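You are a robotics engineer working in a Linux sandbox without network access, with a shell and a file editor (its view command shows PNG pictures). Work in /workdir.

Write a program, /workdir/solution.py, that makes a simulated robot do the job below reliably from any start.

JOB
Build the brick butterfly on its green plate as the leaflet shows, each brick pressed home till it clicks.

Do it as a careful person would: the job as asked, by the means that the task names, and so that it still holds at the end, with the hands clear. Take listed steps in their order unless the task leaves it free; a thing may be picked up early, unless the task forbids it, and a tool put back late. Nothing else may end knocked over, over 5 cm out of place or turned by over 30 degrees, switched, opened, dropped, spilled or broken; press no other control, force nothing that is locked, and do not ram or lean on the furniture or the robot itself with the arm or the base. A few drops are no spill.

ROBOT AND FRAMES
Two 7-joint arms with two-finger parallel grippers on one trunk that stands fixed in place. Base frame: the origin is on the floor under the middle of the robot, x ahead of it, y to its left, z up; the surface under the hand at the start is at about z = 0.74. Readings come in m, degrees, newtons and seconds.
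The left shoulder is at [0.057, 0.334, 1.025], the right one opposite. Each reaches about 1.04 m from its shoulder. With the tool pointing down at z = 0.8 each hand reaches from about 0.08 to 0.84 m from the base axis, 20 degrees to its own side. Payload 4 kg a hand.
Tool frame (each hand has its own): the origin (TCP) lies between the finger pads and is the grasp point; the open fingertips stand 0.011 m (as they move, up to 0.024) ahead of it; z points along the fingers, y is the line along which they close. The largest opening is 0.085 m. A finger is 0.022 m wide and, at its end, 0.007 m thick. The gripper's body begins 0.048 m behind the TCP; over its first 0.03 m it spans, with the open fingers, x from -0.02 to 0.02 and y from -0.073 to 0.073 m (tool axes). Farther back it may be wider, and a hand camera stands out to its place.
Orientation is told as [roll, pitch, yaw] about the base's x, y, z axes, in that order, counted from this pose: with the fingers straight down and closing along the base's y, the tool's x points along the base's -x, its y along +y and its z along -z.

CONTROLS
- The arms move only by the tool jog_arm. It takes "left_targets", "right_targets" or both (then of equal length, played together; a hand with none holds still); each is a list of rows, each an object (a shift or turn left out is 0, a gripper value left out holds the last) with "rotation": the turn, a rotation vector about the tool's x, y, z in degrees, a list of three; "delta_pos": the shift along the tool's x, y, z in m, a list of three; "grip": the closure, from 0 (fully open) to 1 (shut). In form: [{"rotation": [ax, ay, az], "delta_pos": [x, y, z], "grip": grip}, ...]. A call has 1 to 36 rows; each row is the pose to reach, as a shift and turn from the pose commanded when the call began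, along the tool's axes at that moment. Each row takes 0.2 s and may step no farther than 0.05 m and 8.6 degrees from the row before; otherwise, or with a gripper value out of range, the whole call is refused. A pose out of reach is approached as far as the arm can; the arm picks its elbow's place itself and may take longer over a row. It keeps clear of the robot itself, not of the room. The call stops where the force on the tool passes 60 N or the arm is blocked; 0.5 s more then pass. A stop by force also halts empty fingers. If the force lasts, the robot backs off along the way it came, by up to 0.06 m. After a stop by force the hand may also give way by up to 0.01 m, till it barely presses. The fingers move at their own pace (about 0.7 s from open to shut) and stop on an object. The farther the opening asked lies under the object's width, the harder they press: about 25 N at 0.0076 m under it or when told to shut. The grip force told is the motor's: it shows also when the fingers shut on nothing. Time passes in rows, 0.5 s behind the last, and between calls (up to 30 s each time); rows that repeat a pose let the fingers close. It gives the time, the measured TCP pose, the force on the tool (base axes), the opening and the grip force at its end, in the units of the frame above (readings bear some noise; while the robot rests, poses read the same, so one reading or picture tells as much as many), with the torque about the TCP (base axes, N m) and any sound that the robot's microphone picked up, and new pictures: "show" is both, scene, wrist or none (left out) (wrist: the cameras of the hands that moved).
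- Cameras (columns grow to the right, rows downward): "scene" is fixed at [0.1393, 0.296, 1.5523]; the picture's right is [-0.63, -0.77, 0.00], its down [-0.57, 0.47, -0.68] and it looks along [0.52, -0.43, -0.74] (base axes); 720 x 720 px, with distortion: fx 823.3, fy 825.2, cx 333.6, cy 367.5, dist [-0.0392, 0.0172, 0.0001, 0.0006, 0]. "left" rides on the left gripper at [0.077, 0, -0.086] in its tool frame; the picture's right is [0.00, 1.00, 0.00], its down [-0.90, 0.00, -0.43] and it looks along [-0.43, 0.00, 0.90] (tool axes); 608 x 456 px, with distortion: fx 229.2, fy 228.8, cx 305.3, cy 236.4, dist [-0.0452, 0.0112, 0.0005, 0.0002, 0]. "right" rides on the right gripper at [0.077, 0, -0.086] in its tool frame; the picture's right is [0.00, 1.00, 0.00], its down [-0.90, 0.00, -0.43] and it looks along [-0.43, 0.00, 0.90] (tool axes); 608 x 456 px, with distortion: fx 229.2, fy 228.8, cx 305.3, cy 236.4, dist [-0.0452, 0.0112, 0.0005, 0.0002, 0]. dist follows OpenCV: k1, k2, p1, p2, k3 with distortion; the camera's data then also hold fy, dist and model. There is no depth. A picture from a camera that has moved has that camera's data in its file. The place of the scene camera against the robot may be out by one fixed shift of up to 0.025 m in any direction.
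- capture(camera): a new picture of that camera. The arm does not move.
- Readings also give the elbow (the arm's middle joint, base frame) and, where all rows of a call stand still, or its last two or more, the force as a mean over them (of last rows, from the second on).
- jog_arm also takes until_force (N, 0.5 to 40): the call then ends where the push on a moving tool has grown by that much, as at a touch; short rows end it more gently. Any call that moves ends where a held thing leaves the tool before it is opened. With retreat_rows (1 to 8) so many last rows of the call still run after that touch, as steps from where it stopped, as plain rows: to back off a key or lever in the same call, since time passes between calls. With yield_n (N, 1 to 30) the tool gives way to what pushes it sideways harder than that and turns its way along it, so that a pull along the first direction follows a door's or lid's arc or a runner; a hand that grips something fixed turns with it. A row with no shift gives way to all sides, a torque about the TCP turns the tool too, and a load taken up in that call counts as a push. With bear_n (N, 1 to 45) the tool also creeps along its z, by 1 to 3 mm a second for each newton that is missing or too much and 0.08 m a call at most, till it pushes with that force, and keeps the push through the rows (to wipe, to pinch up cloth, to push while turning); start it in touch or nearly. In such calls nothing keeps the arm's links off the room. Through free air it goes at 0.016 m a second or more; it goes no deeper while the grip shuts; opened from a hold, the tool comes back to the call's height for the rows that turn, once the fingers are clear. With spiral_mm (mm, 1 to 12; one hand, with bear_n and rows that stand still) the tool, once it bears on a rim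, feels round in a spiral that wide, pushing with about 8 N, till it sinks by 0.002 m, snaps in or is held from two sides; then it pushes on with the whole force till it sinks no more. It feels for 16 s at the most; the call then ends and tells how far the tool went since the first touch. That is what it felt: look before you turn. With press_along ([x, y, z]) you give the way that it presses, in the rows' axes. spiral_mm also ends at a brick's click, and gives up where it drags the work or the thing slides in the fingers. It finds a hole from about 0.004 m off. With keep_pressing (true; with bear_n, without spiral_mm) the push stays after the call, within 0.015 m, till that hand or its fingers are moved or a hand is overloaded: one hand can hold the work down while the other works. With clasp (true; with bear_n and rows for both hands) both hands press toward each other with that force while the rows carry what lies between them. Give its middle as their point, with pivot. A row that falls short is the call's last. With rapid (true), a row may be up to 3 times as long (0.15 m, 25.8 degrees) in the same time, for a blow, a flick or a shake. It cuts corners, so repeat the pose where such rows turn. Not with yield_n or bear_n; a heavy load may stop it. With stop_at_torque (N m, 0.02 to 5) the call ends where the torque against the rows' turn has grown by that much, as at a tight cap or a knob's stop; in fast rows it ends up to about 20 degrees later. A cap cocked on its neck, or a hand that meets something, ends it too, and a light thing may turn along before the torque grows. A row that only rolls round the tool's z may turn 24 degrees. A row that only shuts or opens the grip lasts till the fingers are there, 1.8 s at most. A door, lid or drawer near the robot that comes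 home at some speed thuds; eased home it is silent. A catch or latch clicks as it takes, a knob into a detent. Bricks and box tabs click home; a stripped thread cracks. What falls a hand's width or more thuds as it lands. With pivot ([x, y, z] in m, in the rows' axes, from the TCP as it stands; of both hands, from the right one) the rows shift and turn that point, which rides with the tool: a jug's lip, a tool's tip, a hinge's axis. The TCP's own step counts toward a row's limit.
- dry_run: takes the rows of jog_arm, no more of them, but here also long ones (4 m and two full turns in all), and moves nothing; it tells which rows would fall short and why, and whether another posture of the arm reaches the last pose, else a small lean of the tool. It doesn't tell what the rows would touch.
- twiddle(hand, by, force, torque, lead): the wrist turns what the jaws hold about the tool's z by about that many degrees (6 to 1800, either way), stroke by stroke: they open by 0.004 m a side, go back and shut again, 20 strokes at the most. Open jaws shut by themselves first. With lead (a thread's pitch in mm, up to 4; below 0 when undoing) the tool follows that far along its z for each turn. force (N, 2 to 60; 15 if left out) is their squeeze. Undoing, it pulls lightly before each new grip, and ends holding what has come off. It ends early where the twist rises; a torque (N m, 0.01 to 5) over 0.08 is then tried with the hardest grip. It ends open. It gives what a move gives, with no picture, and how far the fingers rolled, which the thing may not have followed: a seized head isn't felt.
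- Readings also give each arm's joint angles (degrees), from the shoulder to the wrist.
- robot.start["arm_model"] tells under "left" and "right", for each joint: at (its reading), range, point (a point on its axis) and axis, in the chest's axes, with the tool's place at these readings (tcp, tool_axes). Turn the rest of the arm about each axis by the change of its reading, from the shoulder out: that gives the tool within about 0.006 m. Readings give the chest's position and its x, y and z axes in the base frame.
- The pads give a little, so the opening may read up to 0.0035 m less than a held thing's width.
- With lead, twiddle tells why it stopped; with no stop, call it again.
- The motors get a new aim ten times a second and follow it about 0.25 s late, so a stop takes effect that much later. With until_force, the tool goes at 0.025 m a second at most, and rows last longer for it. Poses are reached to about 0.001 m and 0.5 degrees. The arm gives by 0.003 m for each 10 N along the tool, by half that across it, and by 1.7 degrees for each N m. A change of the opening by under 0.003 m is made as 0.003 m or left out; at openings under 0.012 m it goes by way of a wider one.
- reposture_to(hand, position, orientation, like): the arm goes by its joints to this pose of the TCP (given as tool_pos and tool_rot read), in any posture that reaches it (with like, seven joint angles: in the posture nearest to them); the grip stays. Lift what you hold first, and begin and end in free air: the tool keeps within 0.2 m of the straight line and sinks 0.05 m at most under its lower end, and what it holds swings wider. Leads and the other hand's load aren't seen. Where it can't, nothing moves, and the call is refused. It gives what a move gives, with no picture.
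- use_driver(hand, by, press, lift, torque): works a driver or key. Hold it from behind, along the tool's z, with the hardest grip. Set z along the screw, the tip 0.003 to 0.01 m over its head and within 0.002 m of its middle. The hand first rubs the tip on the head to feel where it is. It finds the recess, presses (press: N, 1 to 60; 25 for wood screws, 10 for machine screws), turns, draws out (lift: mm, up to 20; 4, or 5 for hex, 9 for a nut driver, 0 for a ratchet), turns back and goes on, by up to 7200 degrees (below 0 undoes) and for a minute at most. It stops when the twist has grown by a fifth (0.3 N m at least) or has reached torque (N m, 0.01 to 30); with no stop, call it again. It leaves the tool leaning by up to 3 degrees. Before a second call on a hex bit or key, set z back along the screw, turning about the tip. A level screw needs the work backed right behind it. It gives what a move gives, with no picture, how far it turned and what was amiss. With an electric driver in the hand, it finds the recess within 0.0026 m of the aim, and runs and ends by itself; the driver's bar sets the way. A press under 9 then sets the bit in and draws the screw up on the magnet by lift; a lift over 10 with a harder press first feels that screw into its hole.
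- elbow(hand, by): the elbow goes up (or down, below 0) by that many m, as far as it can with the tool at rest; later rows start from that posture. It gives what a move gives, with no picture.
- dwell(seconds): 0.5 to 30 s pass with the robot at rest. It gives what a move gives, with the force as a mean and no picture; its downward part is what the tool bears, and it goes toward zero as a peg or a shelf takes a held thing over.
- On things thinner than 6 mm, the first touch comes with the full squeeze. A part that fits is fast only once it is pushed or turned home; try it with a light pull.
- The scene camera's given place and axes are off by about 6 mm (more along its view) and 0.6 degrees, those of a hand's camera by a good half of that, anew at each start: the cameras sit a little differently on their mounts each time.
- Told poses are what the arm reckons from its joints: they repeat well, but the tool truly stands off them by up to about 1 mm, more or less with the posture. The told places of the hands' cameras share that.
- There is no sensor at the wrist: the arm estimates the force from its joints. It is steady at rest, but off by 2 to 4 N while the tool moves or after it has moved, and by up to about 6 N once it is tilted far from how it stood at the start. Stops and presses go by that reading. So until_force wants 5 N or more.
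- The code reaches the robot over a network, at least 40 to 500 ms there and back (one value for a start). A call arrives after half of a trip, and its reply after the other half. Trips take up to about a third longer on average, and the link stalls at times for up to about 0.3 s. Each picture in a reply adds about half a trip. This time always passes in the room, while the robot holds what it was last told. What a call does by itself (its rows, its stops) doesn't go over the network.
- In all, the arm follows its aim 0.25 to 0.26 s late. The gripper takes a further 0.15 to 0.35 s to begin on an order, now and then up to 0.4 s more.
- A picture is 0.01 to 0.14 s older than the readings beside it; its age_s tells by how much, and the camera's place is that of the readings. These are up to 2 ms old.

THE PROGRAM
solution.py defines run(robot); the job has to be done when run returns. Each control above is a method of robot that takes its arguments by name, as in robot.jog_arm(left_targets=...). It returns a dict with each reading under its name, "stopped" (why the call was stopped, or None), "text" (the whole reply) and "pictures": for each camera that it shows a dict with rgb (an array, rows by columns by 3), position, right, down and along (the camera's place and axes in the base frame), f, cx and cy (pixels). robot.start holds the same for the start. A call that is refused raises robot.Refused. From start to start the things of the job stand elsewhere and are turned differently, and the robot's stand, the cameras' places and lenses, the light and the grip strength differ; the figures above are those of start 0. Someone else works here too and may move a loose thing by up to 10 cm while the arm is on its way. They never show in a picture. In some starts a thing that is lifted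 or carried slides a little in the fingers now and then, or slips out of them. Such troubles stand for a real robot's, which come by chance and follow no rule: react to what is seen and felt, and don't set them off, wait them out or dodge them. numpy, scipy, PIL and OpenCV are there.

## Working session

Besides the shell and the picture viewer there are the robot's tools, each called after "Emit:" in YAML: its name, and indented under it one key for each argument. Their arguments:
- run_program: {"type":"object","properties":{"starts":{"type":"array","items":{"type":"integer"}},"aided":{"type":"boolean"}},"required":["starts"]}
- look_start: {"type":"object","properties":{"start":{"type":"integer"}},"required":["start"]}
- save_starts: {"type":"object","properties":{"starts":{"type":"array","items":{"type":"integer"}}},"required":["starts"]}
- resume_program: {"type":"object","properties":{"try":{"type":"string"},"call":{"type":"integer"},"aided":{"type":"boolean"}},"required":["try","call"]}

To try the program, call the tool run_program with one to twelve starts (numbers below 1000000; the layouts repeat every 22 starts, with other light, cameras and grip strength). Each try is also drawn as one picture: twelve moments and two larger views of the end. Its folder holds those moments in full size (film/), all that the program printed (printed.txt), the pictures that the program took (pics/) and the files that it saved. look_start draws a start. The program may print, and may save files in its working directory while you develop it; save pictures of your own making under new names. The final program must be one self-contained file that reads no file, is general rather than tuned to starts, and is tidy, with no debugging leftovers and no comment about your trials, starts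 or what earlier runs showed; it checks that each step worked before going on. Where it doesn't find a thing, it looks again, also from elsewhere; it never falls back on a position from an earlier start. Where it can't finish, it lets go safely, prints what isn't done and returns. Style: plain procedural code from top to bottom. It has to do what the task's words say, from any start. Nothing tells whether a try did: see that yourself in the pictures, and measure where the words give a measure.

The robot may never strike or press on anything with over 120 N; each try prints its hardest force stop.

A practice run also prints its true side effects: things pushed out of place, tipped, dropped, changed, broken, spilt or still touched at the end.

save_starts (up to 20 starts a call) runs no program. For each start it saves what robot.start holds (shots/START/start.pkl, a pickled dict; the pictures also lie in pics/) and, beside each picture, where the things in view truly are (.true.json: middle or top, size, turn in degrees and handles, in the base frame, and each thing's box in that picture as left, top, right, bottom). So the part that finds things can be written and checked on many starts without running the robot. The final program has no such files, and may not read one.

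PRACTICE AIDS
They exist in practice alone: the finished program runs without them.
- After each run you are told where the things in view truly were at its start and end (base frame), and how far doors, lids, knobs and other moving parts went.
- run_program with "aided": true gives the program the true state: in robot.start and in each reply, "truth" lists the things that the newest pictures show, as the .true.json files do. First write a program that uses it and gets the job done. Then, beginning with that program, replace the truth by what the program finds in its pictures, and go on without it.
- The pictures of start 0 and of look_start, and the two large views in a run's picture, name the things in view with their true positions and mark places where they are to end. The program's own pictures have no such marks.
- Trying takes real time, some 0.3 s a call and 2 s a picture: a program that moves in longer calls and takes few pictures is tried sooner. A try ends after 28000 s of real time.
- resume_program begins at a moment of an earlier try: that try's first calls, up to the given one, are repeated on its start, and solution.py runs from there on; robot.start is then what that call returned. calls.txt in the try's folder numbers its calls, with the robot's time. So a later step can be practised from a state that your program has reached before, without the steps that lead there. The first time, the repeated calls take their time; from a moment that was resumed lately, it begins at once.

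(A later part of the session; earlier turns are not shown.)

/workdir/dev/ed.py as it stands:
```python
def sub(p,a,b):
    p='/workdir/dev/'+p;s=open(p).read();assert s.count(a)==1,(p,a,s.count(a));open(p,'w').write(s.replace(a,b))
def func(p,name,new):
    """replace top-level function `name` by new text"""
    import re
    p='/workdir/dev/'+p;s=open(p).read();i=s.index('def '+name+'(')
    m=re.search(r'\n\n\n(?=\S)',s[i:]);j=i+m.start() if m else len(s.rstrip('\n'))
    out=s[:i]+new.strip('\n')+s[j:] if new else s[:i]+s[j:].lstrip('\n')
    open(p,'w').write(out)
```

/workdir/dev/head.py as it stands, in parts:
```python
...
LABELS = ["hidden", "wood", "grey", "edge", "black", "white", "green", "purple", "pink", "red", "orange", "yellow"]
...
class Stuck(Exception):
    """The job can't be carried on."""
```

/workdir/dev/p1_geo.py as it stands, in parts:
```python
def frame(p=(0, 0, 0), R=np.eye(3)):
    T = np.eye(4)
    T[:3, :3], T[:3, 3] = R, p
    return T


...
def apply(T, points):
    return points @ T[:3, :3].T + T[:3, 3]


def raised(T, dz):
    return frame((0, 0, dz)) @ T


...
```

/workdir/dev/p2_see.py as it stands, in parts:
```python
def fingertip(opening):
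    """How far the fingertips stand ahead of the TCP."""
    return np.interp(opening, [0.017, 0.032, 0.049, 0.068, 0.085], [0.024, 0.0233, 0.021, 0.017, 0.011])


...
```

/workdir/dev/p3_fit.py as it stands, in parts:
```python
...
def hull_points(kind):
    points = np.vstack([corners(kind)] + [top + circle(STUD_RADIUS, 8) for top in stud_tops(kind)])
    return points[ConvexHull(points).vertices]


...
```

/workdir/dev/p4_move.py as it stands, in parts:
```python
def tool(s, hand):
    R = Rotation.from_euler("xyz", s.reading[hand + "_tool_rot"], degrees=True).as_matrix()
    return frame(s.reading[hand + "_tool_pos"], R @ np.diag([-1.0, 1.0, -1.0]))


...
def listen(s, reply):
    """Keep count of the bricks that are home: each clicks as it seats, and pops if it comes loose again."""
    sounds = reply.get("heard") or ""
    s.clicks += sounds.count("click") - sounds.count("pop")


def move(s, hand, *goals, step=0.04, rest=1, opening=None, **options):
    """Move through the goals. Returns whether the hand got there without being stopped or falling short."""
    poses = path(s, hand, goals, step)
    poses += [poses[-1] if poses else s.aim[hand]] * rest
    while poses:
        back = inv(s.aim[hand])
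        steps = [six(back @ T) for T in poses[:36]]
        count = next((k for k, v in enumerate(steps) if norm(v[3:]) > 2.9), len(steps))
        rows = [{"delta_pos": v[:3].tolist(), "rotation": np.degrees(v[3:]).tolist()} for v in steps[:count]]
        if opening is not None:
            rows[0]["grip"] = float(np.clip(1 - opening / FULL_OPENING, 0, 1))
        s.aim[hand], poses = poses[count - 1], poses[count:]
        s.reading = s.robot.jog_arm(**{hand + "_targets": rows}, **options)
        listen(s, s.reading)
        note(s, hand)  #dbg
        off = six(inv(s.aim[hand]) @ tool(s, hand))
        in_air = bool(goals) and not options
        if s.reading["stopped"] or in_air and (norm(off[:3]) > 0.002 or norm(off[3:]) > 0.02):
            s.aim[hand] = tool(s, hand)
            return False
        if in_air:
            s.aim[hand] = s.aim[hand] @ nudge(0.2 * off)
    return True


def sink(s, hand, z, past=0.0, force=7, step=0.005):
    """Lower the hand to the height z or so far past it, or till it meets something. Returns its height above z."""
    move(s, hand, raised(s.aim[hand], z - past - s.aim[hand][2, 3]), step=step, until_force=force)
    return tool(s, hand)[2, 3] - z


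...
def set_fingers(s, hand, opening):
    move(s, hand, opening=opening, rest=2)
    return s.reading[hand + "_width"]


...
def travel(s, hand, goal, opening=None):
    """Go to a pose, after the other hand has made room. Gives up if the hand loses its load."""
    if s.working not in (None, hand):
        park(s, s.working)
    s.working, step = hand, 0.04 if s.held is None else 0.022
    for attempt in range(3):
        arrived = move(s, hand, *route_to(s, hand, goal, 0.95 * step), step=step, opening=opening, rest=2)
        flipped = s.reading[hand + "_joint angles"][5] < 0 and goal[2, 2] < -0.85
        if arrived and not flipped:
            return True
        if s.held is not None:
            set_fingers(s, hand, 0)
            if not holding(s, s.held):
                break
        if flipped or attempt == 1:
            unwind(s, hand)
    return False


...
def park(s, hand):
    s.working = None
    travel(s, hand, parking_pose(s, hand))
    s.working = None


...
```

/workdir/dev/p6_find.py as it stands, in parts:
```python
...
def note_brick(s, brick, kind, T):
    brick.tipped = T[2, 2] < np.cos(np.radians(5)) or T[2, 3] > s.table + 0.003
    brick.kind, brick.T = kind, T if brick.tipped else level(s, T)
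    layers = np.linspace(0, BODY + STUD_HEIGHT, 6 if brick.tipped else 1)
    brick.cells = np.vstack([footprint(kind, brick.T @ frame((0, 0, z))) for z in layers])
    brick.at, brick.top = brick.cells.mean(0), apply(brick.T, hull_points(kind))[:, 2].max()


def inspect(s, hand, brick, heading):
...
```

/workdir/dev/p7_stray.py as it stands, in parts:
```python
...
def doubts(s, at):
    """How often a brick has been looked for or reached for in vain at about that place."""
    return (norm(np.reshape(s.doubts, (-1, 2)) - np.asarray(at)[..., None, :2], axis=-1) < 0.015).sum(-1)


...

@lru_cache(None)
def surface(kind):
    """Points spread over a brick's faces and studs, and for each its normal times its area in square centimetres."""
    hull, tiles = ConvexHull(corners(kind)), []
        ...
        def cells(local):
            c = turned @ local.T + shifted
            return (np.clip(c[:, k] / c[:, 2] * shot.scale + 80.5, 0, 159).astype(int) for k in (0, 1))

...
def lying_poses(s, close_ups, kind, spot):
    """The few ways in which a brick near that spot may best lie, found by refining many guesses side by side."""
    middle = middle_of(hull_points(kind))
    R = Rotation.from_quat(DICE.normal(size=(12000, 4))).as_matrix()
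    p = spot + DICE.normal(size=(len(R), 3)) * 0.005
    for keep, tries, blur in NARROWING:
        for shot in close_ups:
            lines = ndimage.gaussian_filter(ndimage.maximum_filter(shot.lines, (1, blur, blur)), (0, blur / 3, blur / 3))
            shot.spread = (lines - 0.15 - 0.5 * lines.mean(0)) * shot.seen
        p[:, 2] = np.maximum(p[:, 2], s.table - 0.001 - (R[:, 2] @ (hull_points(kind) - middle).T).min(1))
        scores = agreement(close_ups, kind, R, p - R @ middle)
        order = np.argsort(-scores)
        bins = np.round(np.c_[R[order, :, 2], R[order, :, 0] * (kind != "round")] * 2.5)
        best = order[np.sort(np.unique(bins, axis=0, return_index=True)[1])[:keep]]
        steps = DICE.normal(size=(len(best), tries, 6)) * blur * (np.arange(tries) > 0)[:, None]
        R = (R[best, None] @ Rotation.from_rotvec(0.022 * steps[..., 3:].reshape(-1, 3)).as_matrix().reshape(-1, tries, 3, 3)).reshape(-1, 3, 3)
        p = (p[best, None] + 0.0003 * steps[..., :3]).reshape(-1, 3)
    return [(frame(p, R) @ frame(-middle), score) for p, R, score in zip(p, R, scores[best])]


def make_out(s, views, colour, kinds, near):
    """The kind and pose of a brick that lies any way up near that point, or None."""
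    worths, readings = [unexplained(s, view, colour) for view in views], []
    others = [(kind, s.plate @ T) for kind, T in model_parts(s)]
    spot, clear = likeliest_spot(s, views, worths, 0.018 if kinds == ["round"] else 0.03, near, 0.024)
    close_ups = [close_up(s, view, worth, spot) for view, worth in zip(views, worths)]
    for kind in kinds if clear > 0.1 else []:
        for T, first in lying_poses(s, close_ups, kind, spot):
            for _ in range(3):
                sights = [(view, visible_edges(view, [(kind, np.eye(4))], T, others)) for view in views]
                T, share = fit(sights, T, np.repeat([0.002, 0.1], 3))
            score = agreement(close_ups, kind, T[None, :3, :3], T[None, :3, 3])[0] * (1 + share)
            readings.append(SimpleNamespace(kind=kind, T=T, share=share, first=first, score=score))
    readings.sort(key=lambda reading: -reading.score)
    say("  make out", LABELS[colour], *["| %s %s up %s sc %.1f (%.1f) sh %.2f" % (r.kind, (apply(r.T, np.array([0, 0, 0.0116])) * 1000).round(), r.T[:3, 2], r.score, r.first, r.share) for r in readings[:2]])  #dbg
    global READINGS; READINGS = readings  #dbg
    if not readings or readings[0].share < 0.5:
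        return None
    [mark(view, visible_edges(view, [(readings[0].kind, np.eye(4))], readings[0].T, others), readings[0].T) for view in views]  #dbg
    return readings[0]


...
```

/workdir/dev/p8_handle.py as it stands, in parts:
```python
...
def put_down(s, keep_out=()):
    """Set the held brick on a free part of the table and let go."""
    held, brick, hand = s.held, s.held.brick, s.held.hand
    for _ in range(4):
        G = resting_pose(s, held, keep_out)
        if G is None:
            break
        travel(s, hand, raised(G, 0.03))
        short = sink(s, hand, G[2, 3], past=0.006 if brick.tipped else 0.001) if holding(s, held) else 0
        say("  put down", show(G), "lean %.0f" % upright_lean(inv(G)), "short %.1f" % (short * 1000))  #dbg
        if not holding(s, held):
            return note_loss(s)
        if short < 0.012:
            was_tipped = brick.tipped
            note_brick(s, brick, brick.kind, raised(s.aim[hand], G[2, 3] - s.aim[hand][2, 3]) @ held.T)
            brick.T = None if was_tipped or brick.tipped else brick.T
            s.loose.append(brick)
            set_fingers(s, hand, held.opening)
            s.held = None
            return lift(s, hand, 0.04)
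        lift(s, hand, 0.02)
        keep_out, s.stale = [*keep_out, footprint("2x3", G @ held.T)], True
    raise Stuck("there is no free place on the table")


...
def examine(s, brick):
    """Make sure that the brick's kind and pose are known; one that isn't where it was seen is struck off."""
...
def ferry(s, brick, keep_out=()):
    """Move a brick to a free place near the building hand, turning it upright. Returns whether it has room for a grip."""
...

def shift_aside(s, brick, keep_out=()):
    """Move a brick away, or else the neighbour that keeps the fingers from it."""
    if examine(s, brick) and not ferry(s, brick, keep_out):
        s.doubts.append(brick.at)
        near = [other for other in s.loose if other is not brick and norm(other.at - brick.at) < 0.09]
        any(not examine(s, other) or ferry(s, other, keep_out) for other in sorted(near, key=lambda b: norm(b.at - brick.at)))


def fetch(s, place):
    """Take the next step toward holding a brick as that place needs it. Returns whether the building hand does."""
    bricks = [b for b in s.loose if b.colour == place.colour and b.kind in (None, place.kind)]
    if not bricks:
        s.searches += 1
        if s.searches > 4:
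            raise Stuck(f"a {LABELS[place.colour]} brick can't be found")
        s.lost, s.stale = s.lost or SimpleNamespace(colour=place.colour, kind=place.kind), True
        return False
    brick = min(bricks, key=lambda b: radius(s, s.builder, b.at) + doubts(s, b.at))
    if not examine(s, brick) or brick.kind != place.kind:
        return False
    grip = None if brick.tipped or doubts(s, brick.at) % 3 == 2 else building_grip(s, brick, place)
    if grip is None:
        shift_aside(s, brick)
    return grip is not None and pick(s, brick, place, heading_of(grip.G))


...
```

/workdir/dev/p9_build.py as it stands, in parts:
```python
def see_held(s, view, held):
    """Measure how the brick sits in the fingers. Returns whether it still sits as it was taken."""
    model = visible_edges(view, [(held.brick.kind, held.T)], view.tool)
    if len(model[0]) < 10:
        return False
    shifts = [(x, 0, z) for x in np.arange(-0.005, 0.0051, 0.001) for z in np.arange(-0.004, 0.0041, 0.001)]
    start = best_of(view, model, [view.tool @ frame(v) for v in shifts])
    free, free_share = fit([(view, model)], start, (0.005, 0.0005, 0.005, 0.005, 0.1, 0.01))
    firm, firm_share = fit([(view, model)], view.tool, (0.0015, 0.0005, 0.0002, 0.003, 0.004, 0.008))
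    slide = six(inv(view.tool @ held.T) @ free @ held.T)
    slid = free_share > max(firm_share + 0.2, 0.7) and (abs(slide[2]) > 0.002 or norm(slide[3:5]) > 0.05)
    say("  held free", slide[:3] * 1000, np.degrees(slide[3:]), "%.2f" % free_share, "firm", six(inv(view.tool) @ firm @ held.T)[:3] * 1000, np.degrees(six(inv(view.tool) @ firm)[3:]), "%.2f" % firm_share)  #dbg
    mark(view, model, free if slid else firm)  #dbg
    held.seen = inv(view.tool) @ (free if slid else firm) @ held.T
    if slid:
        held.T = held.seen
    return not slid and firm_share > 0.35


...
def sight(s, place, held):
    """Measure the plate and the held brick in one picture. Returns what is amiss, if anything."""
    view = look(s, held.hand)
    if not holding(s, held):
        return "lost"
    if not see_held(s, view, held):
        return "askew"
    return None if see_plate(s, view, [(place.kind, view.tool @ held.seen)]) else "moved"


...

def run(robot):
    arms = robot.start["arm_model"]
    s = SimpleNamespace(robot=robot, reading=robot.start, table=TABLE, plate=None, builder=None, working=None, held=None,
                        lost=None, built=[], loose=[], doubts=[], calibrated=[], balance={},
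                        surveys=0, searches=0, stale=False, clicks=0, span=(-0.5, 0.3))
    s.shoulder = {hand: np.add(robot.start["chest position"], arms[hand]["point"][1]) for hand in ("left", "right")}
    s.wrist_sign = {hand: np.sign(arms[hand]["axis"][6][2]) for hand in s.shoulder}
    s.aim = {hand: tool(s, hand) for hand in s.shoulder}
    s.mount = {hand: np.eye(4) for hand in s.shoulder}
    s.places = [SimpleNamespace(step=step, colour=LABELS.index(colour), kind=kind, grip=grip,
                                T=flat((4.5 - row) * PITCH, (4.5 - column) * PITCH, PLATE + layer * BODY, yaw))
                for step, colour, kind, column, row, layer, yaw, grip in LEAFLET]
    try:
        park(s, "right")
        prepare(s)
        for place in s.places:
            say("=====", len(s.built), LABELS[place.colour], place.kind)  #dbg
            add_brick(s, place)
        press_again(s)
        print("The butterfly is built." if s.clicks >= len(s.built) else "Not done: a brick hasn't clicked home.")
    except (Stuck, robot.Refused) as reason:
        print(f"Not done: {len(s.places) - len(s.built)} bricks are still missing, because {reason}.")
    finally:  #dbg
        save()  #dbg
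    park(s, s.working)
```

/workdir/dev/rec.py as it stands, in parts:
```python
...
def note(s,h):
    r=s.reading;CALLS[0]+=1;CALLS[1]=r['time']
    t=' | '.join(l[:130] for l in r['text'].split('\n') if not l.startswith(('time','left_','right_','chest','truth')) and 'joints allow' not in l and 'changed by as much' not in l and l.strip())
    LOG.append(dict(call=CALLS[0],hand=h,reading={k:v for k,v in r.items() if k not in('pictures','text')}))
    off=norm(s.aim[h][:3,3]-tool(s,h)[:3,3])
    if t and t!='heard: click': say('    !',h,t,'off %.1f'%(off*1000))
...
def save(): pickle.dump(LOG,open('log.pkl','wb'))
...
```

View /workdir/v/a.png

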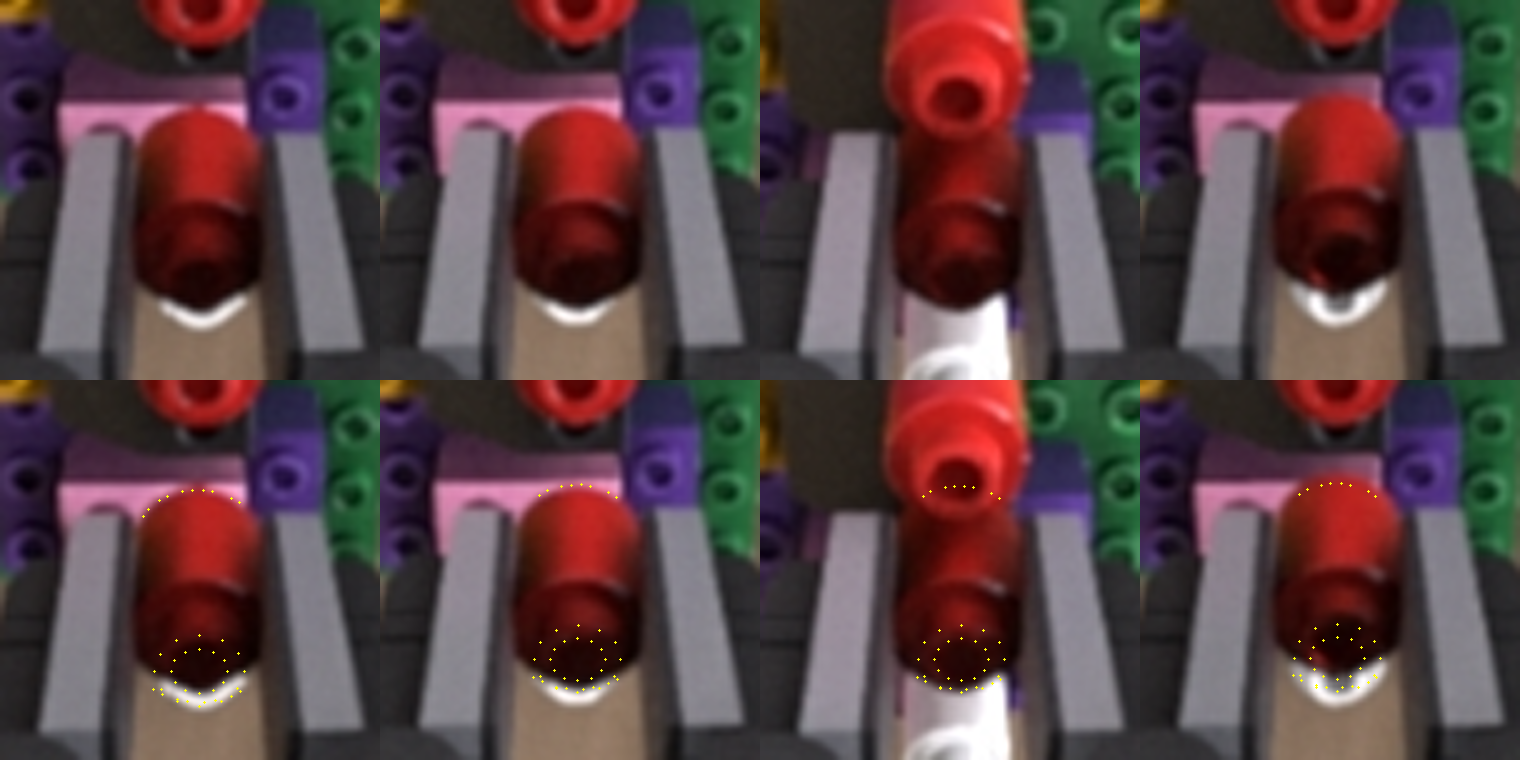

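```bash
cd /workdir/dev && cat > heldstat.py <<'E'
import sys,glob,re,numpy as np
rows=[]
for run in sys.argv[1:]:
  for d in sorted(glob.glob(f'/workdir/runs/{run}_*')):
    cur=''
    L=open(d+'/out.txt').read().split('\n')
    for i,l in enumerate(L):
        if '=====' in l: cur=l.split('===== ')[1]
        if 'held free' in l:
            v=[float(x) for x in re.findall(r'-?\d+\.\d*',l.split('held free')[1])]
            nxt=next((m for m in L[i+1:] if 'PRESS' in m or 'result' in m),'')
            rows.append((d.split('/')[-1],l.split(']')[0].split()[0],cur,v,re.sub(' +',' ',nxt)[-16:]))
print(len(rows))
for kind in sorted({r[2].split(' ',1)[1] for r in rows}):
    f=np.array([r[3][13] for r in rows if r[2].endswith(kind)]);print(kind,len(f),np.percentile(f,[0,5,25,50,95]).round(2))
for d,c,cur,v,n in rows:
    if v[6]>max(v[13]+.2,.7) or v[13]<.42: print(d,c,cur,'free',np.round(v[:6],1).tolist(),v[6],'firm',v[13],n)
E
python heldstat.py 020 022 023
```

```text
669
black 2x2 25 [0.33 0.69 0.8  0.83 0.88]
black 2x3 87 [0.17 0.69 0.8  0.84 0.91]
black slope 44 [0.25 0.38 0.64 0.7  0.91]
orange 2x2 77 [0.21 0.65 0.72 0.82 0.93]
orange slope 89 [0.42 0.57 0.72 0.81 0.92]
pink 2x2 71 [0.12 0.72 0.87 0.92 0.97]
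purple 2x3 154 [0.15 0.69 0.82 0.88 0.97]
red round 49 [0.29 0.33 0.4  0.5  0.76]
white round 47 [0.52 0.57 0.7  0.8  0.9 ]
yellow 2x2 26 [0.83 0.86 0.9  0.92 0.97]
020_start27 [389 8 orange slope free [0.5, 0.2, -2.6, 0.0, -1.8, -0.0] 0.94 firm 0.42 73] result askew
020_start27 [587 14 black 2x2 free [-0.5, -0.1, -3.0, -0.0, 0.7, 0.2] 0.87 firm 0.33 01] result askew
020_start28 [297 8 orange slope free [-0.2, 0.1, -1.0, 0.0, -1.4, 0.0] 0.83 firm 0.53 0.14] h 6.5 miss
020_start28 [300 8 orange slope free [-0.4, -0.1, -0.8, 0.0, -1.6, 0.0] 0.83 firm 0.5 0.14] h 6.5 miss
020_start28 [393 11 pink 2x2 free [-0.2, -0.2, -2.9, 0.2, 0.0, 0.1] 0.9 firm 0.12 35] result askew
020_start30 [198 5 orange 2x2 free [0.1, 0.5, 2.0, -0.8, -0.0, 0.2] 0.8 firm 0.21 48] result askew
022_start1 [68 0 black 2x3 free [-0.2, -0.6, 1.4, -0.0, 1.6, -0.1] 0.8 firm 0.49 160] result None
022_start10 [346 8 orange slope free [-1.1, -0.4, 3.5, -0.0, -0.8, 0.1] 0.83 firm 0.58 75] result askew
022_start7 [268 6 purple 2x3 free [-0.5, 0.1, -3.9, 0.4, 0.1, 0.1] 0.92 firm 0.15 81] result askew
022_start8 [364 12 black slope free [-0.2, -2.9, 3.5, 0.4, 0.0, -0.0] 0.67 firm 0.25 87] result askew
023_start14 [87 1 black 2x3 free [-0.6, -0.0, -2.9, -0.1, -1.2, 0.5] 0.84 firm 0.17 07] result askew
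023_start14 [770 17 black slope free [-0.4, -0.0, -4.1, -0.0, -2.3, 0.2] 0.89 firm 0.36 45] result askew
023_start17 [668 15 white round free [1.1, 0.1, 3.5, 0.0, 0.4, -0.0] 0.85 firm 0.55 14] result askew
023_start17 [882 19 red round free [3.0, 0.1, 1.1, 0.0, 0.8, -0.0] 0.5 firm 0.35 06] result askew
023_start17 [895 19 red round free [2.8, -0.2, 5.8, -0.0, 2.3, 0.0] 0.65 firm 0.4 .25] h 0.2 CLICK
023_start17 [898 19 red round free [8.0, -0.3, 8.0, -0.0, -2.0, -0.0] 0.45 firm 0.41 .25] h 0.2 CLICK
023_start29 [89 0 black 2x3 free [-0.1, -0.2, -7.1, 0.0, 1.1, 0.1] 0.89 firm 0.22 26] result askew
023_start30 [693 17 black slope free [0.2, 0.3, -1.6, 0.0, -0.9, -0.2] 0.83 firm 0.33 25] result askew
023_start30 [758 19 red round free [2.2, -0.1, 4.2, 0.0, 0.3, -0.0] 0.71 firm 0.38 69] result askew
023_start30 [771 19 red round free [1.3, -0.0, 3.2, -0.0, 0.2, 0.0] 0.55 firm 0.35 00] result askew
023_start30 [787 19 red round free [1.0, -0.5, 4.4, -0.0, 2.9, 0.0] 0.35 firm 0.35 35] result askew
023_start30 [800 19 red round free [2.8, 0.2, 3.7, 0.0, -0.5, 0.0] 0.62 firm 0.33 66] result askew
023_start30 [813 19 red round free [1.7, -0.0, 3.1, -0.0, 0.0, 0.0] 0.65 firm 0.35 97] result askew
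023_start30 [826 19 red round free [2.5, 0.2, 4.8, 0.0, 0.9, -0.0] 0.67 firm 0.38 33] result askew
023_start30 [829 19 red round free [0.7, -0.3, 3.5, -0.0, 1.7, 0.0] 0.38 firm 0.33 33] result askew
023_start30 [842 19 red round free [4.2, -0.2, 4.5, -0.0, -5.3, -0.0] 0.65 firm 0.3 64] result askew
023_start30 [858 19 red round free [-3.3, -0.6, 0.5, -0.0, 4.4, 0.0] 0.38 firm 0.33 01] result askew
023_start30 [874 19 red round free [1.8, -0.3, 6.3, -0.0, 3.7, 0.0] 0.38 firm 0.29 37] result askew
023_start30 [890 19 red round free [-0.6, -0.6, 2.5, -0.0, 3.0, 0.0] 0.35 firm 0.4 .25] h 0.5 CLICK
```

```bash
cd /workdir/dev && python - <<'E'
from ed import *
sub('p4_move.py','''        flipped = s.reading[hand + "_joint angles"][5] < 0 and goal[2, 2] < -0.85
        if arrived and not flipped:
            return True
        if s.held is not None:
            set_fingers(s, hand, 0)
            if not holding(s, s.held):
                break
''','''        flipped = s.reading[hand + "_joint angles"][5] < -30 and goal[2, 2] < -0.85
        if arrived and not flipped:
            return True
        if s.held is not None and not holding(s, s.held):
            break
''')
sub('p4_move.py','''        note(s, hand)  #dbg
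    except s.robot.Refused as refusal:
        print(f"The {hand} arm keeps its posture: {refusal}")
    s.aim[hand] = tool(s, hand)
''','''        note(s, hand)  #dbg
        listen(s, s.reading)
        s.aim[hand] = tool(s, hand) if s.reading["stopped"] else home
    except s.robot.Refused as refusal:
        print(f"The {hand} arm keeps its posture: {refusal}")
''')
func('p8_handle.py','holding','''def slipped(s, held):
    return abs(s.reading[held.hand + "_width"] - held.width) > 0.002


def holding(s, held):
    """Whether the fingers still have the brick, if only by its studs."""
    if s.reading["stopped"] or slipped(s, held):
        set_fingers(s, held.hand, 0)
    return s.reading[held.hand + "_width"] > 0.005
''')
sub('p8_handle.py','''        if short < 0.012:
            was_tipped = brick.tipped
            note_brick(s, brick, brick.kind, raised(s.aim[hand], G[2, 3] - s.aim[hand][2, 3]) @ held.T)
            brick.T = None if was_tipped or brick.tipped else brick.T
''','''        if short < (0.022 if slipped(s, held) else 0.012):
            unsure = brick.tipped or slipped(s, held)
            note_brick(s, brick, brick.kind, raised(s.aim[hand], G[2, 3] - s.aim[hand][2, 3]) @ held.T)
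            brick.T = None if unsure or brick.tipped else brick.T
''')
sub('p9_build.py','''    if not see_held(s, view, held):
''','''    if slipped(s, held) or not see_held(s, view, held):
''')
sub('p9_build.py','''max(firm_share + 0.2, 0.7) and (abs(slide[2]) > 0.002''','''max(firm_share + 0.2, 0.76) and (abs(slide[2]) > 0.0015''')
sub('p9_build.py','''firm_share > 0.35''','''firm_share > (0.15 if held.brick.kind == "round" else 0.3)''')
sub('p7_stray.py','''    return [(frame(p, R) @ frame(-middle), score) for p, R, score in zip(p, R, scores[best])]''','''    return [frame(centre, axes) @ frame(-middle) for centre, axes in zip(p, R)]''')
sub('p7_stray.py','for T, first in lying_poses','for T in lying_poses')
sub('p7_stray.py','share=share, first=first, score','share=share, score')
sub('p7_stray.py','sc %.1f (%.1f) sh %.2f" % (r.kind, (apply(r.T, np.array([0, 0, 0.0116])) * 1000).round(), r.T[:3, 2], r.score, r.first, r.share)','sc %.1f sh %.2f" % (r.kind, (apply(r.T, np.array([0, 0, 0.0116])) * 1000).round(), r.T[:3, 2], r.score, r.share)')
sub('p3_fit.py','@lru_cache(None)\n@lru_cache(None)\n','@lru_cache(None)\n')
E
grep -n "search plate\|survey\|study\|make out\|ferry\|RIG" ../runs/023_start17/out.txt | cut -c1-200 | sed -n 1,40p
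```

```text
2:[26 t51] survey 21 front 0.4960000000000001 red 559,-157 purple 653,78 red 719,254 orange 568,34 orange 651,-515 purple 741,120 pink 605,281 orange 787,-548 purple 570,-425 black 572,-337 purple 644
31:[79 t173] ferry black 2x3 [0.81 0.07]  ('right', '35', '0.064 0.72')
36:[95 t218] RIG DROP 1 d 26 [ 636.34 -200.3   819.74  179.98    0.04  -13.05]
39:[123 t268] survey 19 front 0.4960000000000001 red 560,-155 red 720,256 purple 654,79 orange 569,35 orange 649,-514 purple 741,120 pink 605,283 orange 788,-546 purple 570,-423 yellow 569,-555 purple
40:[131 t282]   search plate [ 633.61 -198.12  768.2 ] 0.94
44:[146 t317]   study black ['2x3'] [ 633.61 -198.12  768.2 ] 3
45:[146 t317]   make out black | 2x3 [ 635. -200.  762.] up [-0.  0.  1.] sc 42.7 (22.4) sh 0.85 | 2x3 [ 635. -200.  762.] up [-0.  0.  1.] sc 42.7 (22.6) sh 0.85
47:[146 t317] ferry black 2x3 [ 0.64 -0.2 ] TIPPED ('right', '-0', '0.048 0.16')
112:[258 t533] ferry orange 2x2 [ 0.79 -0.55]  ('right', '15', '0.048 0.34')
128:[288 t590] ferry purple 2x3 [0.66 0.08]  ('right', '15', '0.048 0.27')
144:[319 t650] ferry purple 2x3 [0.74 0.12]  ('right', '25', '0.063 0.48')
191:[400 t806] ferry pink 2x2 [ 0.85 -0.52]  ('right', '25', '0.048 0.52')
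196:[415 t838] RIG DROP 10 d 61 [ 711.17 -263.06  819.64  179.99    0.     -4.37]
199:[443 t888] survey 10 front 0.4960000000000001 red 561,-155 red 719,256 pink 603,283 black 760,-60 yellow 568,-555 black 770,-343 black 668,-418 pink 738,-277 white 561,-108 white 517,-200
200:[451 t903]   search plate [ 708.48 -261.5   771.2 ] 0.99
201:[459 t917]   study pink ['2x2'] [ 708.48 -261.5   771.2 ] 4
202:[459 t917]   make out pink | 2x2 [ 711. -260.  782.] up [0.01 0.   1.  ] sc 54.6 (28.1) sh 0.90 | 2x2 [ 711. -260.  782.] up [0.01 0.   1.  ] sc 54.6 (26.5) sh 0.90
205:[469 t937]   study pink ['2x2'] [ 738.24 -277.24  751.4 ] 4
206:[469 t937]   make out pink | 2x2 [ 711. -260.  782.] up [0. 0. 1.] sc 54.5 (27.7) sh 0.92 | 2x2 [ 711. -260.  782.] up [0. 0. 1.] sc 54.5 (25.8) sh 0.91
208:[469 t937] ferry pink 2x2 [ 0.71 -0.26] TIPPED ('right', '-0', '0.048 0.07')
212:[477 t958] ferry pink 2x2 [ 0.71 -0.26] TIPPED ('right', '0', '0.048 0.09')
215:[490 t979]   study pink ['2x2'] [ 711.39 -259.87  781.8 ] 4
216:[490 t979]   make out pink
218:[514 t1024] survey 10 front 0.4960000000000001 red 560,-155 red 721,255 pink 604,-356 pink 604,283 yellow 568,-554 black 666,-417 black 769,-342 black 760,-59 white 517,-200 white 561,-107
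234:[540 t1071] ferry pink 2x2 [0.6  0.28]  ('right', '25', '0.048 0.51')
279:[627 t1237]   study black ['2x2', 'slope'] [760.08 -59.84 751.4 ] 4
280:[627 t1237]   make out black | 2x2 [761. -61. 752.] up [0.02 0.01 1.  ] sc 45.0 (24.8) sh 0.81 | 2x2 [761. -61. 752.] up [0.02 0.01 1.  ] sc 45.0 (24.2) sh 0.81
281:[627 t1237] ferry black 2x2 [ 0.76 -0.06]  ('right', '15', '0.048 0.27')
326:[713 t1394] RIG DROP 16 d 35 [ 687.73 -209.61  858.26  179.99   -0.     -5.8 ]
329:[741 t1445] survey 3 front 0.4960000000000001 red 561,-154 red 721,256 black 770,-342
330:[749 t1460]   search plate [ 688.94 -210.38  801.2 ] 0.86
331:[757 t1473]   study white ['round'] [ 688.94 -210.38  801.2 ] 4
332:[757 t1473]   make out white | round [ 687. -211.  802.] up [-0.01 -0.01  1.  ] sc 12.3 (7.1) sh 0.73 | round [ 687. -211.  802.] up [-0.02  0.    1.  ] sc 12.1 (6.2) sh 0.70
334:[757 t1473] ferry white round [ 0.69 -0.21] TIPPED ('right', '0', '0.031 0.27')
351:[789 t1531] ferry black slope [ 0.77 -0.34]  ('right', '15', '0.048 0.40')
394:[862 t1658] ferry red round [0.72 0.26]  ('right', '35', '0.031 0.80')
```

```bash
cd /workdir/dev && python - <<'E'
from ed import *
sub('p6_find.py','''    brick.at, brick.top = brick.cells.mean(0), apply(brick.T, hull_points(kind))[:, 2].max()
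''','''    brick.at, brick.top = brick.cells.mean(0), apply(brick.T, hull_points(kind))[:, 2].max()
    s.loose = [other for other in s.loose if other is brick or other.colour != brick.colour or norm(other.at - brick.at) > 0.01]
''')
func('p8_handle.py','shift_aside','''def shift_aside(s, brick, keep_out=()):
    """Move a brick away, or else the neighbour that keeps the fingers from it."""
    if examine(s, brick) and not ferry(s, brick, keep_out):
        s.doubts.append(brick.at)
        near = [other for other in s.loose if other is not brick and norm(other.at - brick.at) < 0.09]
        for other in sorted(near, key=lambda other: norm(other.at - brick.at)):
            if not examine(s, other) or ferry(s, other, keep_out):
                return
        brick.T = None
''')
sub('p8_handle.py','''    if not examine(s, brick) or brick.kind != place.kind:
''','''    if doubts(s, brick.at) > 12:
        raise Stuck(f"a {LABELS[place.colour]} brick lies where the fingers can't take it")
    if not examine(s, brick) or brick.kind != place.kind:
''')
sub('p9_build.py','''def run(robot):
''','''def withdraw(s):
    """Lower whatever is still held till it bears on something, let go, and take the hand away."""
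    if s.held is not None:
        sink(s, s.held.hand, s.table + fingertip(0) + 0.003)
        set_fingers(s, s.held.hand, s.held.opening)
        s.held = None
    park(s, s.working)


def run(robot):
''')
sub('p9_build.py','''        save()  #dbg
    park(s, s.working)''','''        save()  #dbg
    withdraw(s)''')
E
python build.py
```

```text
1698 lines
```

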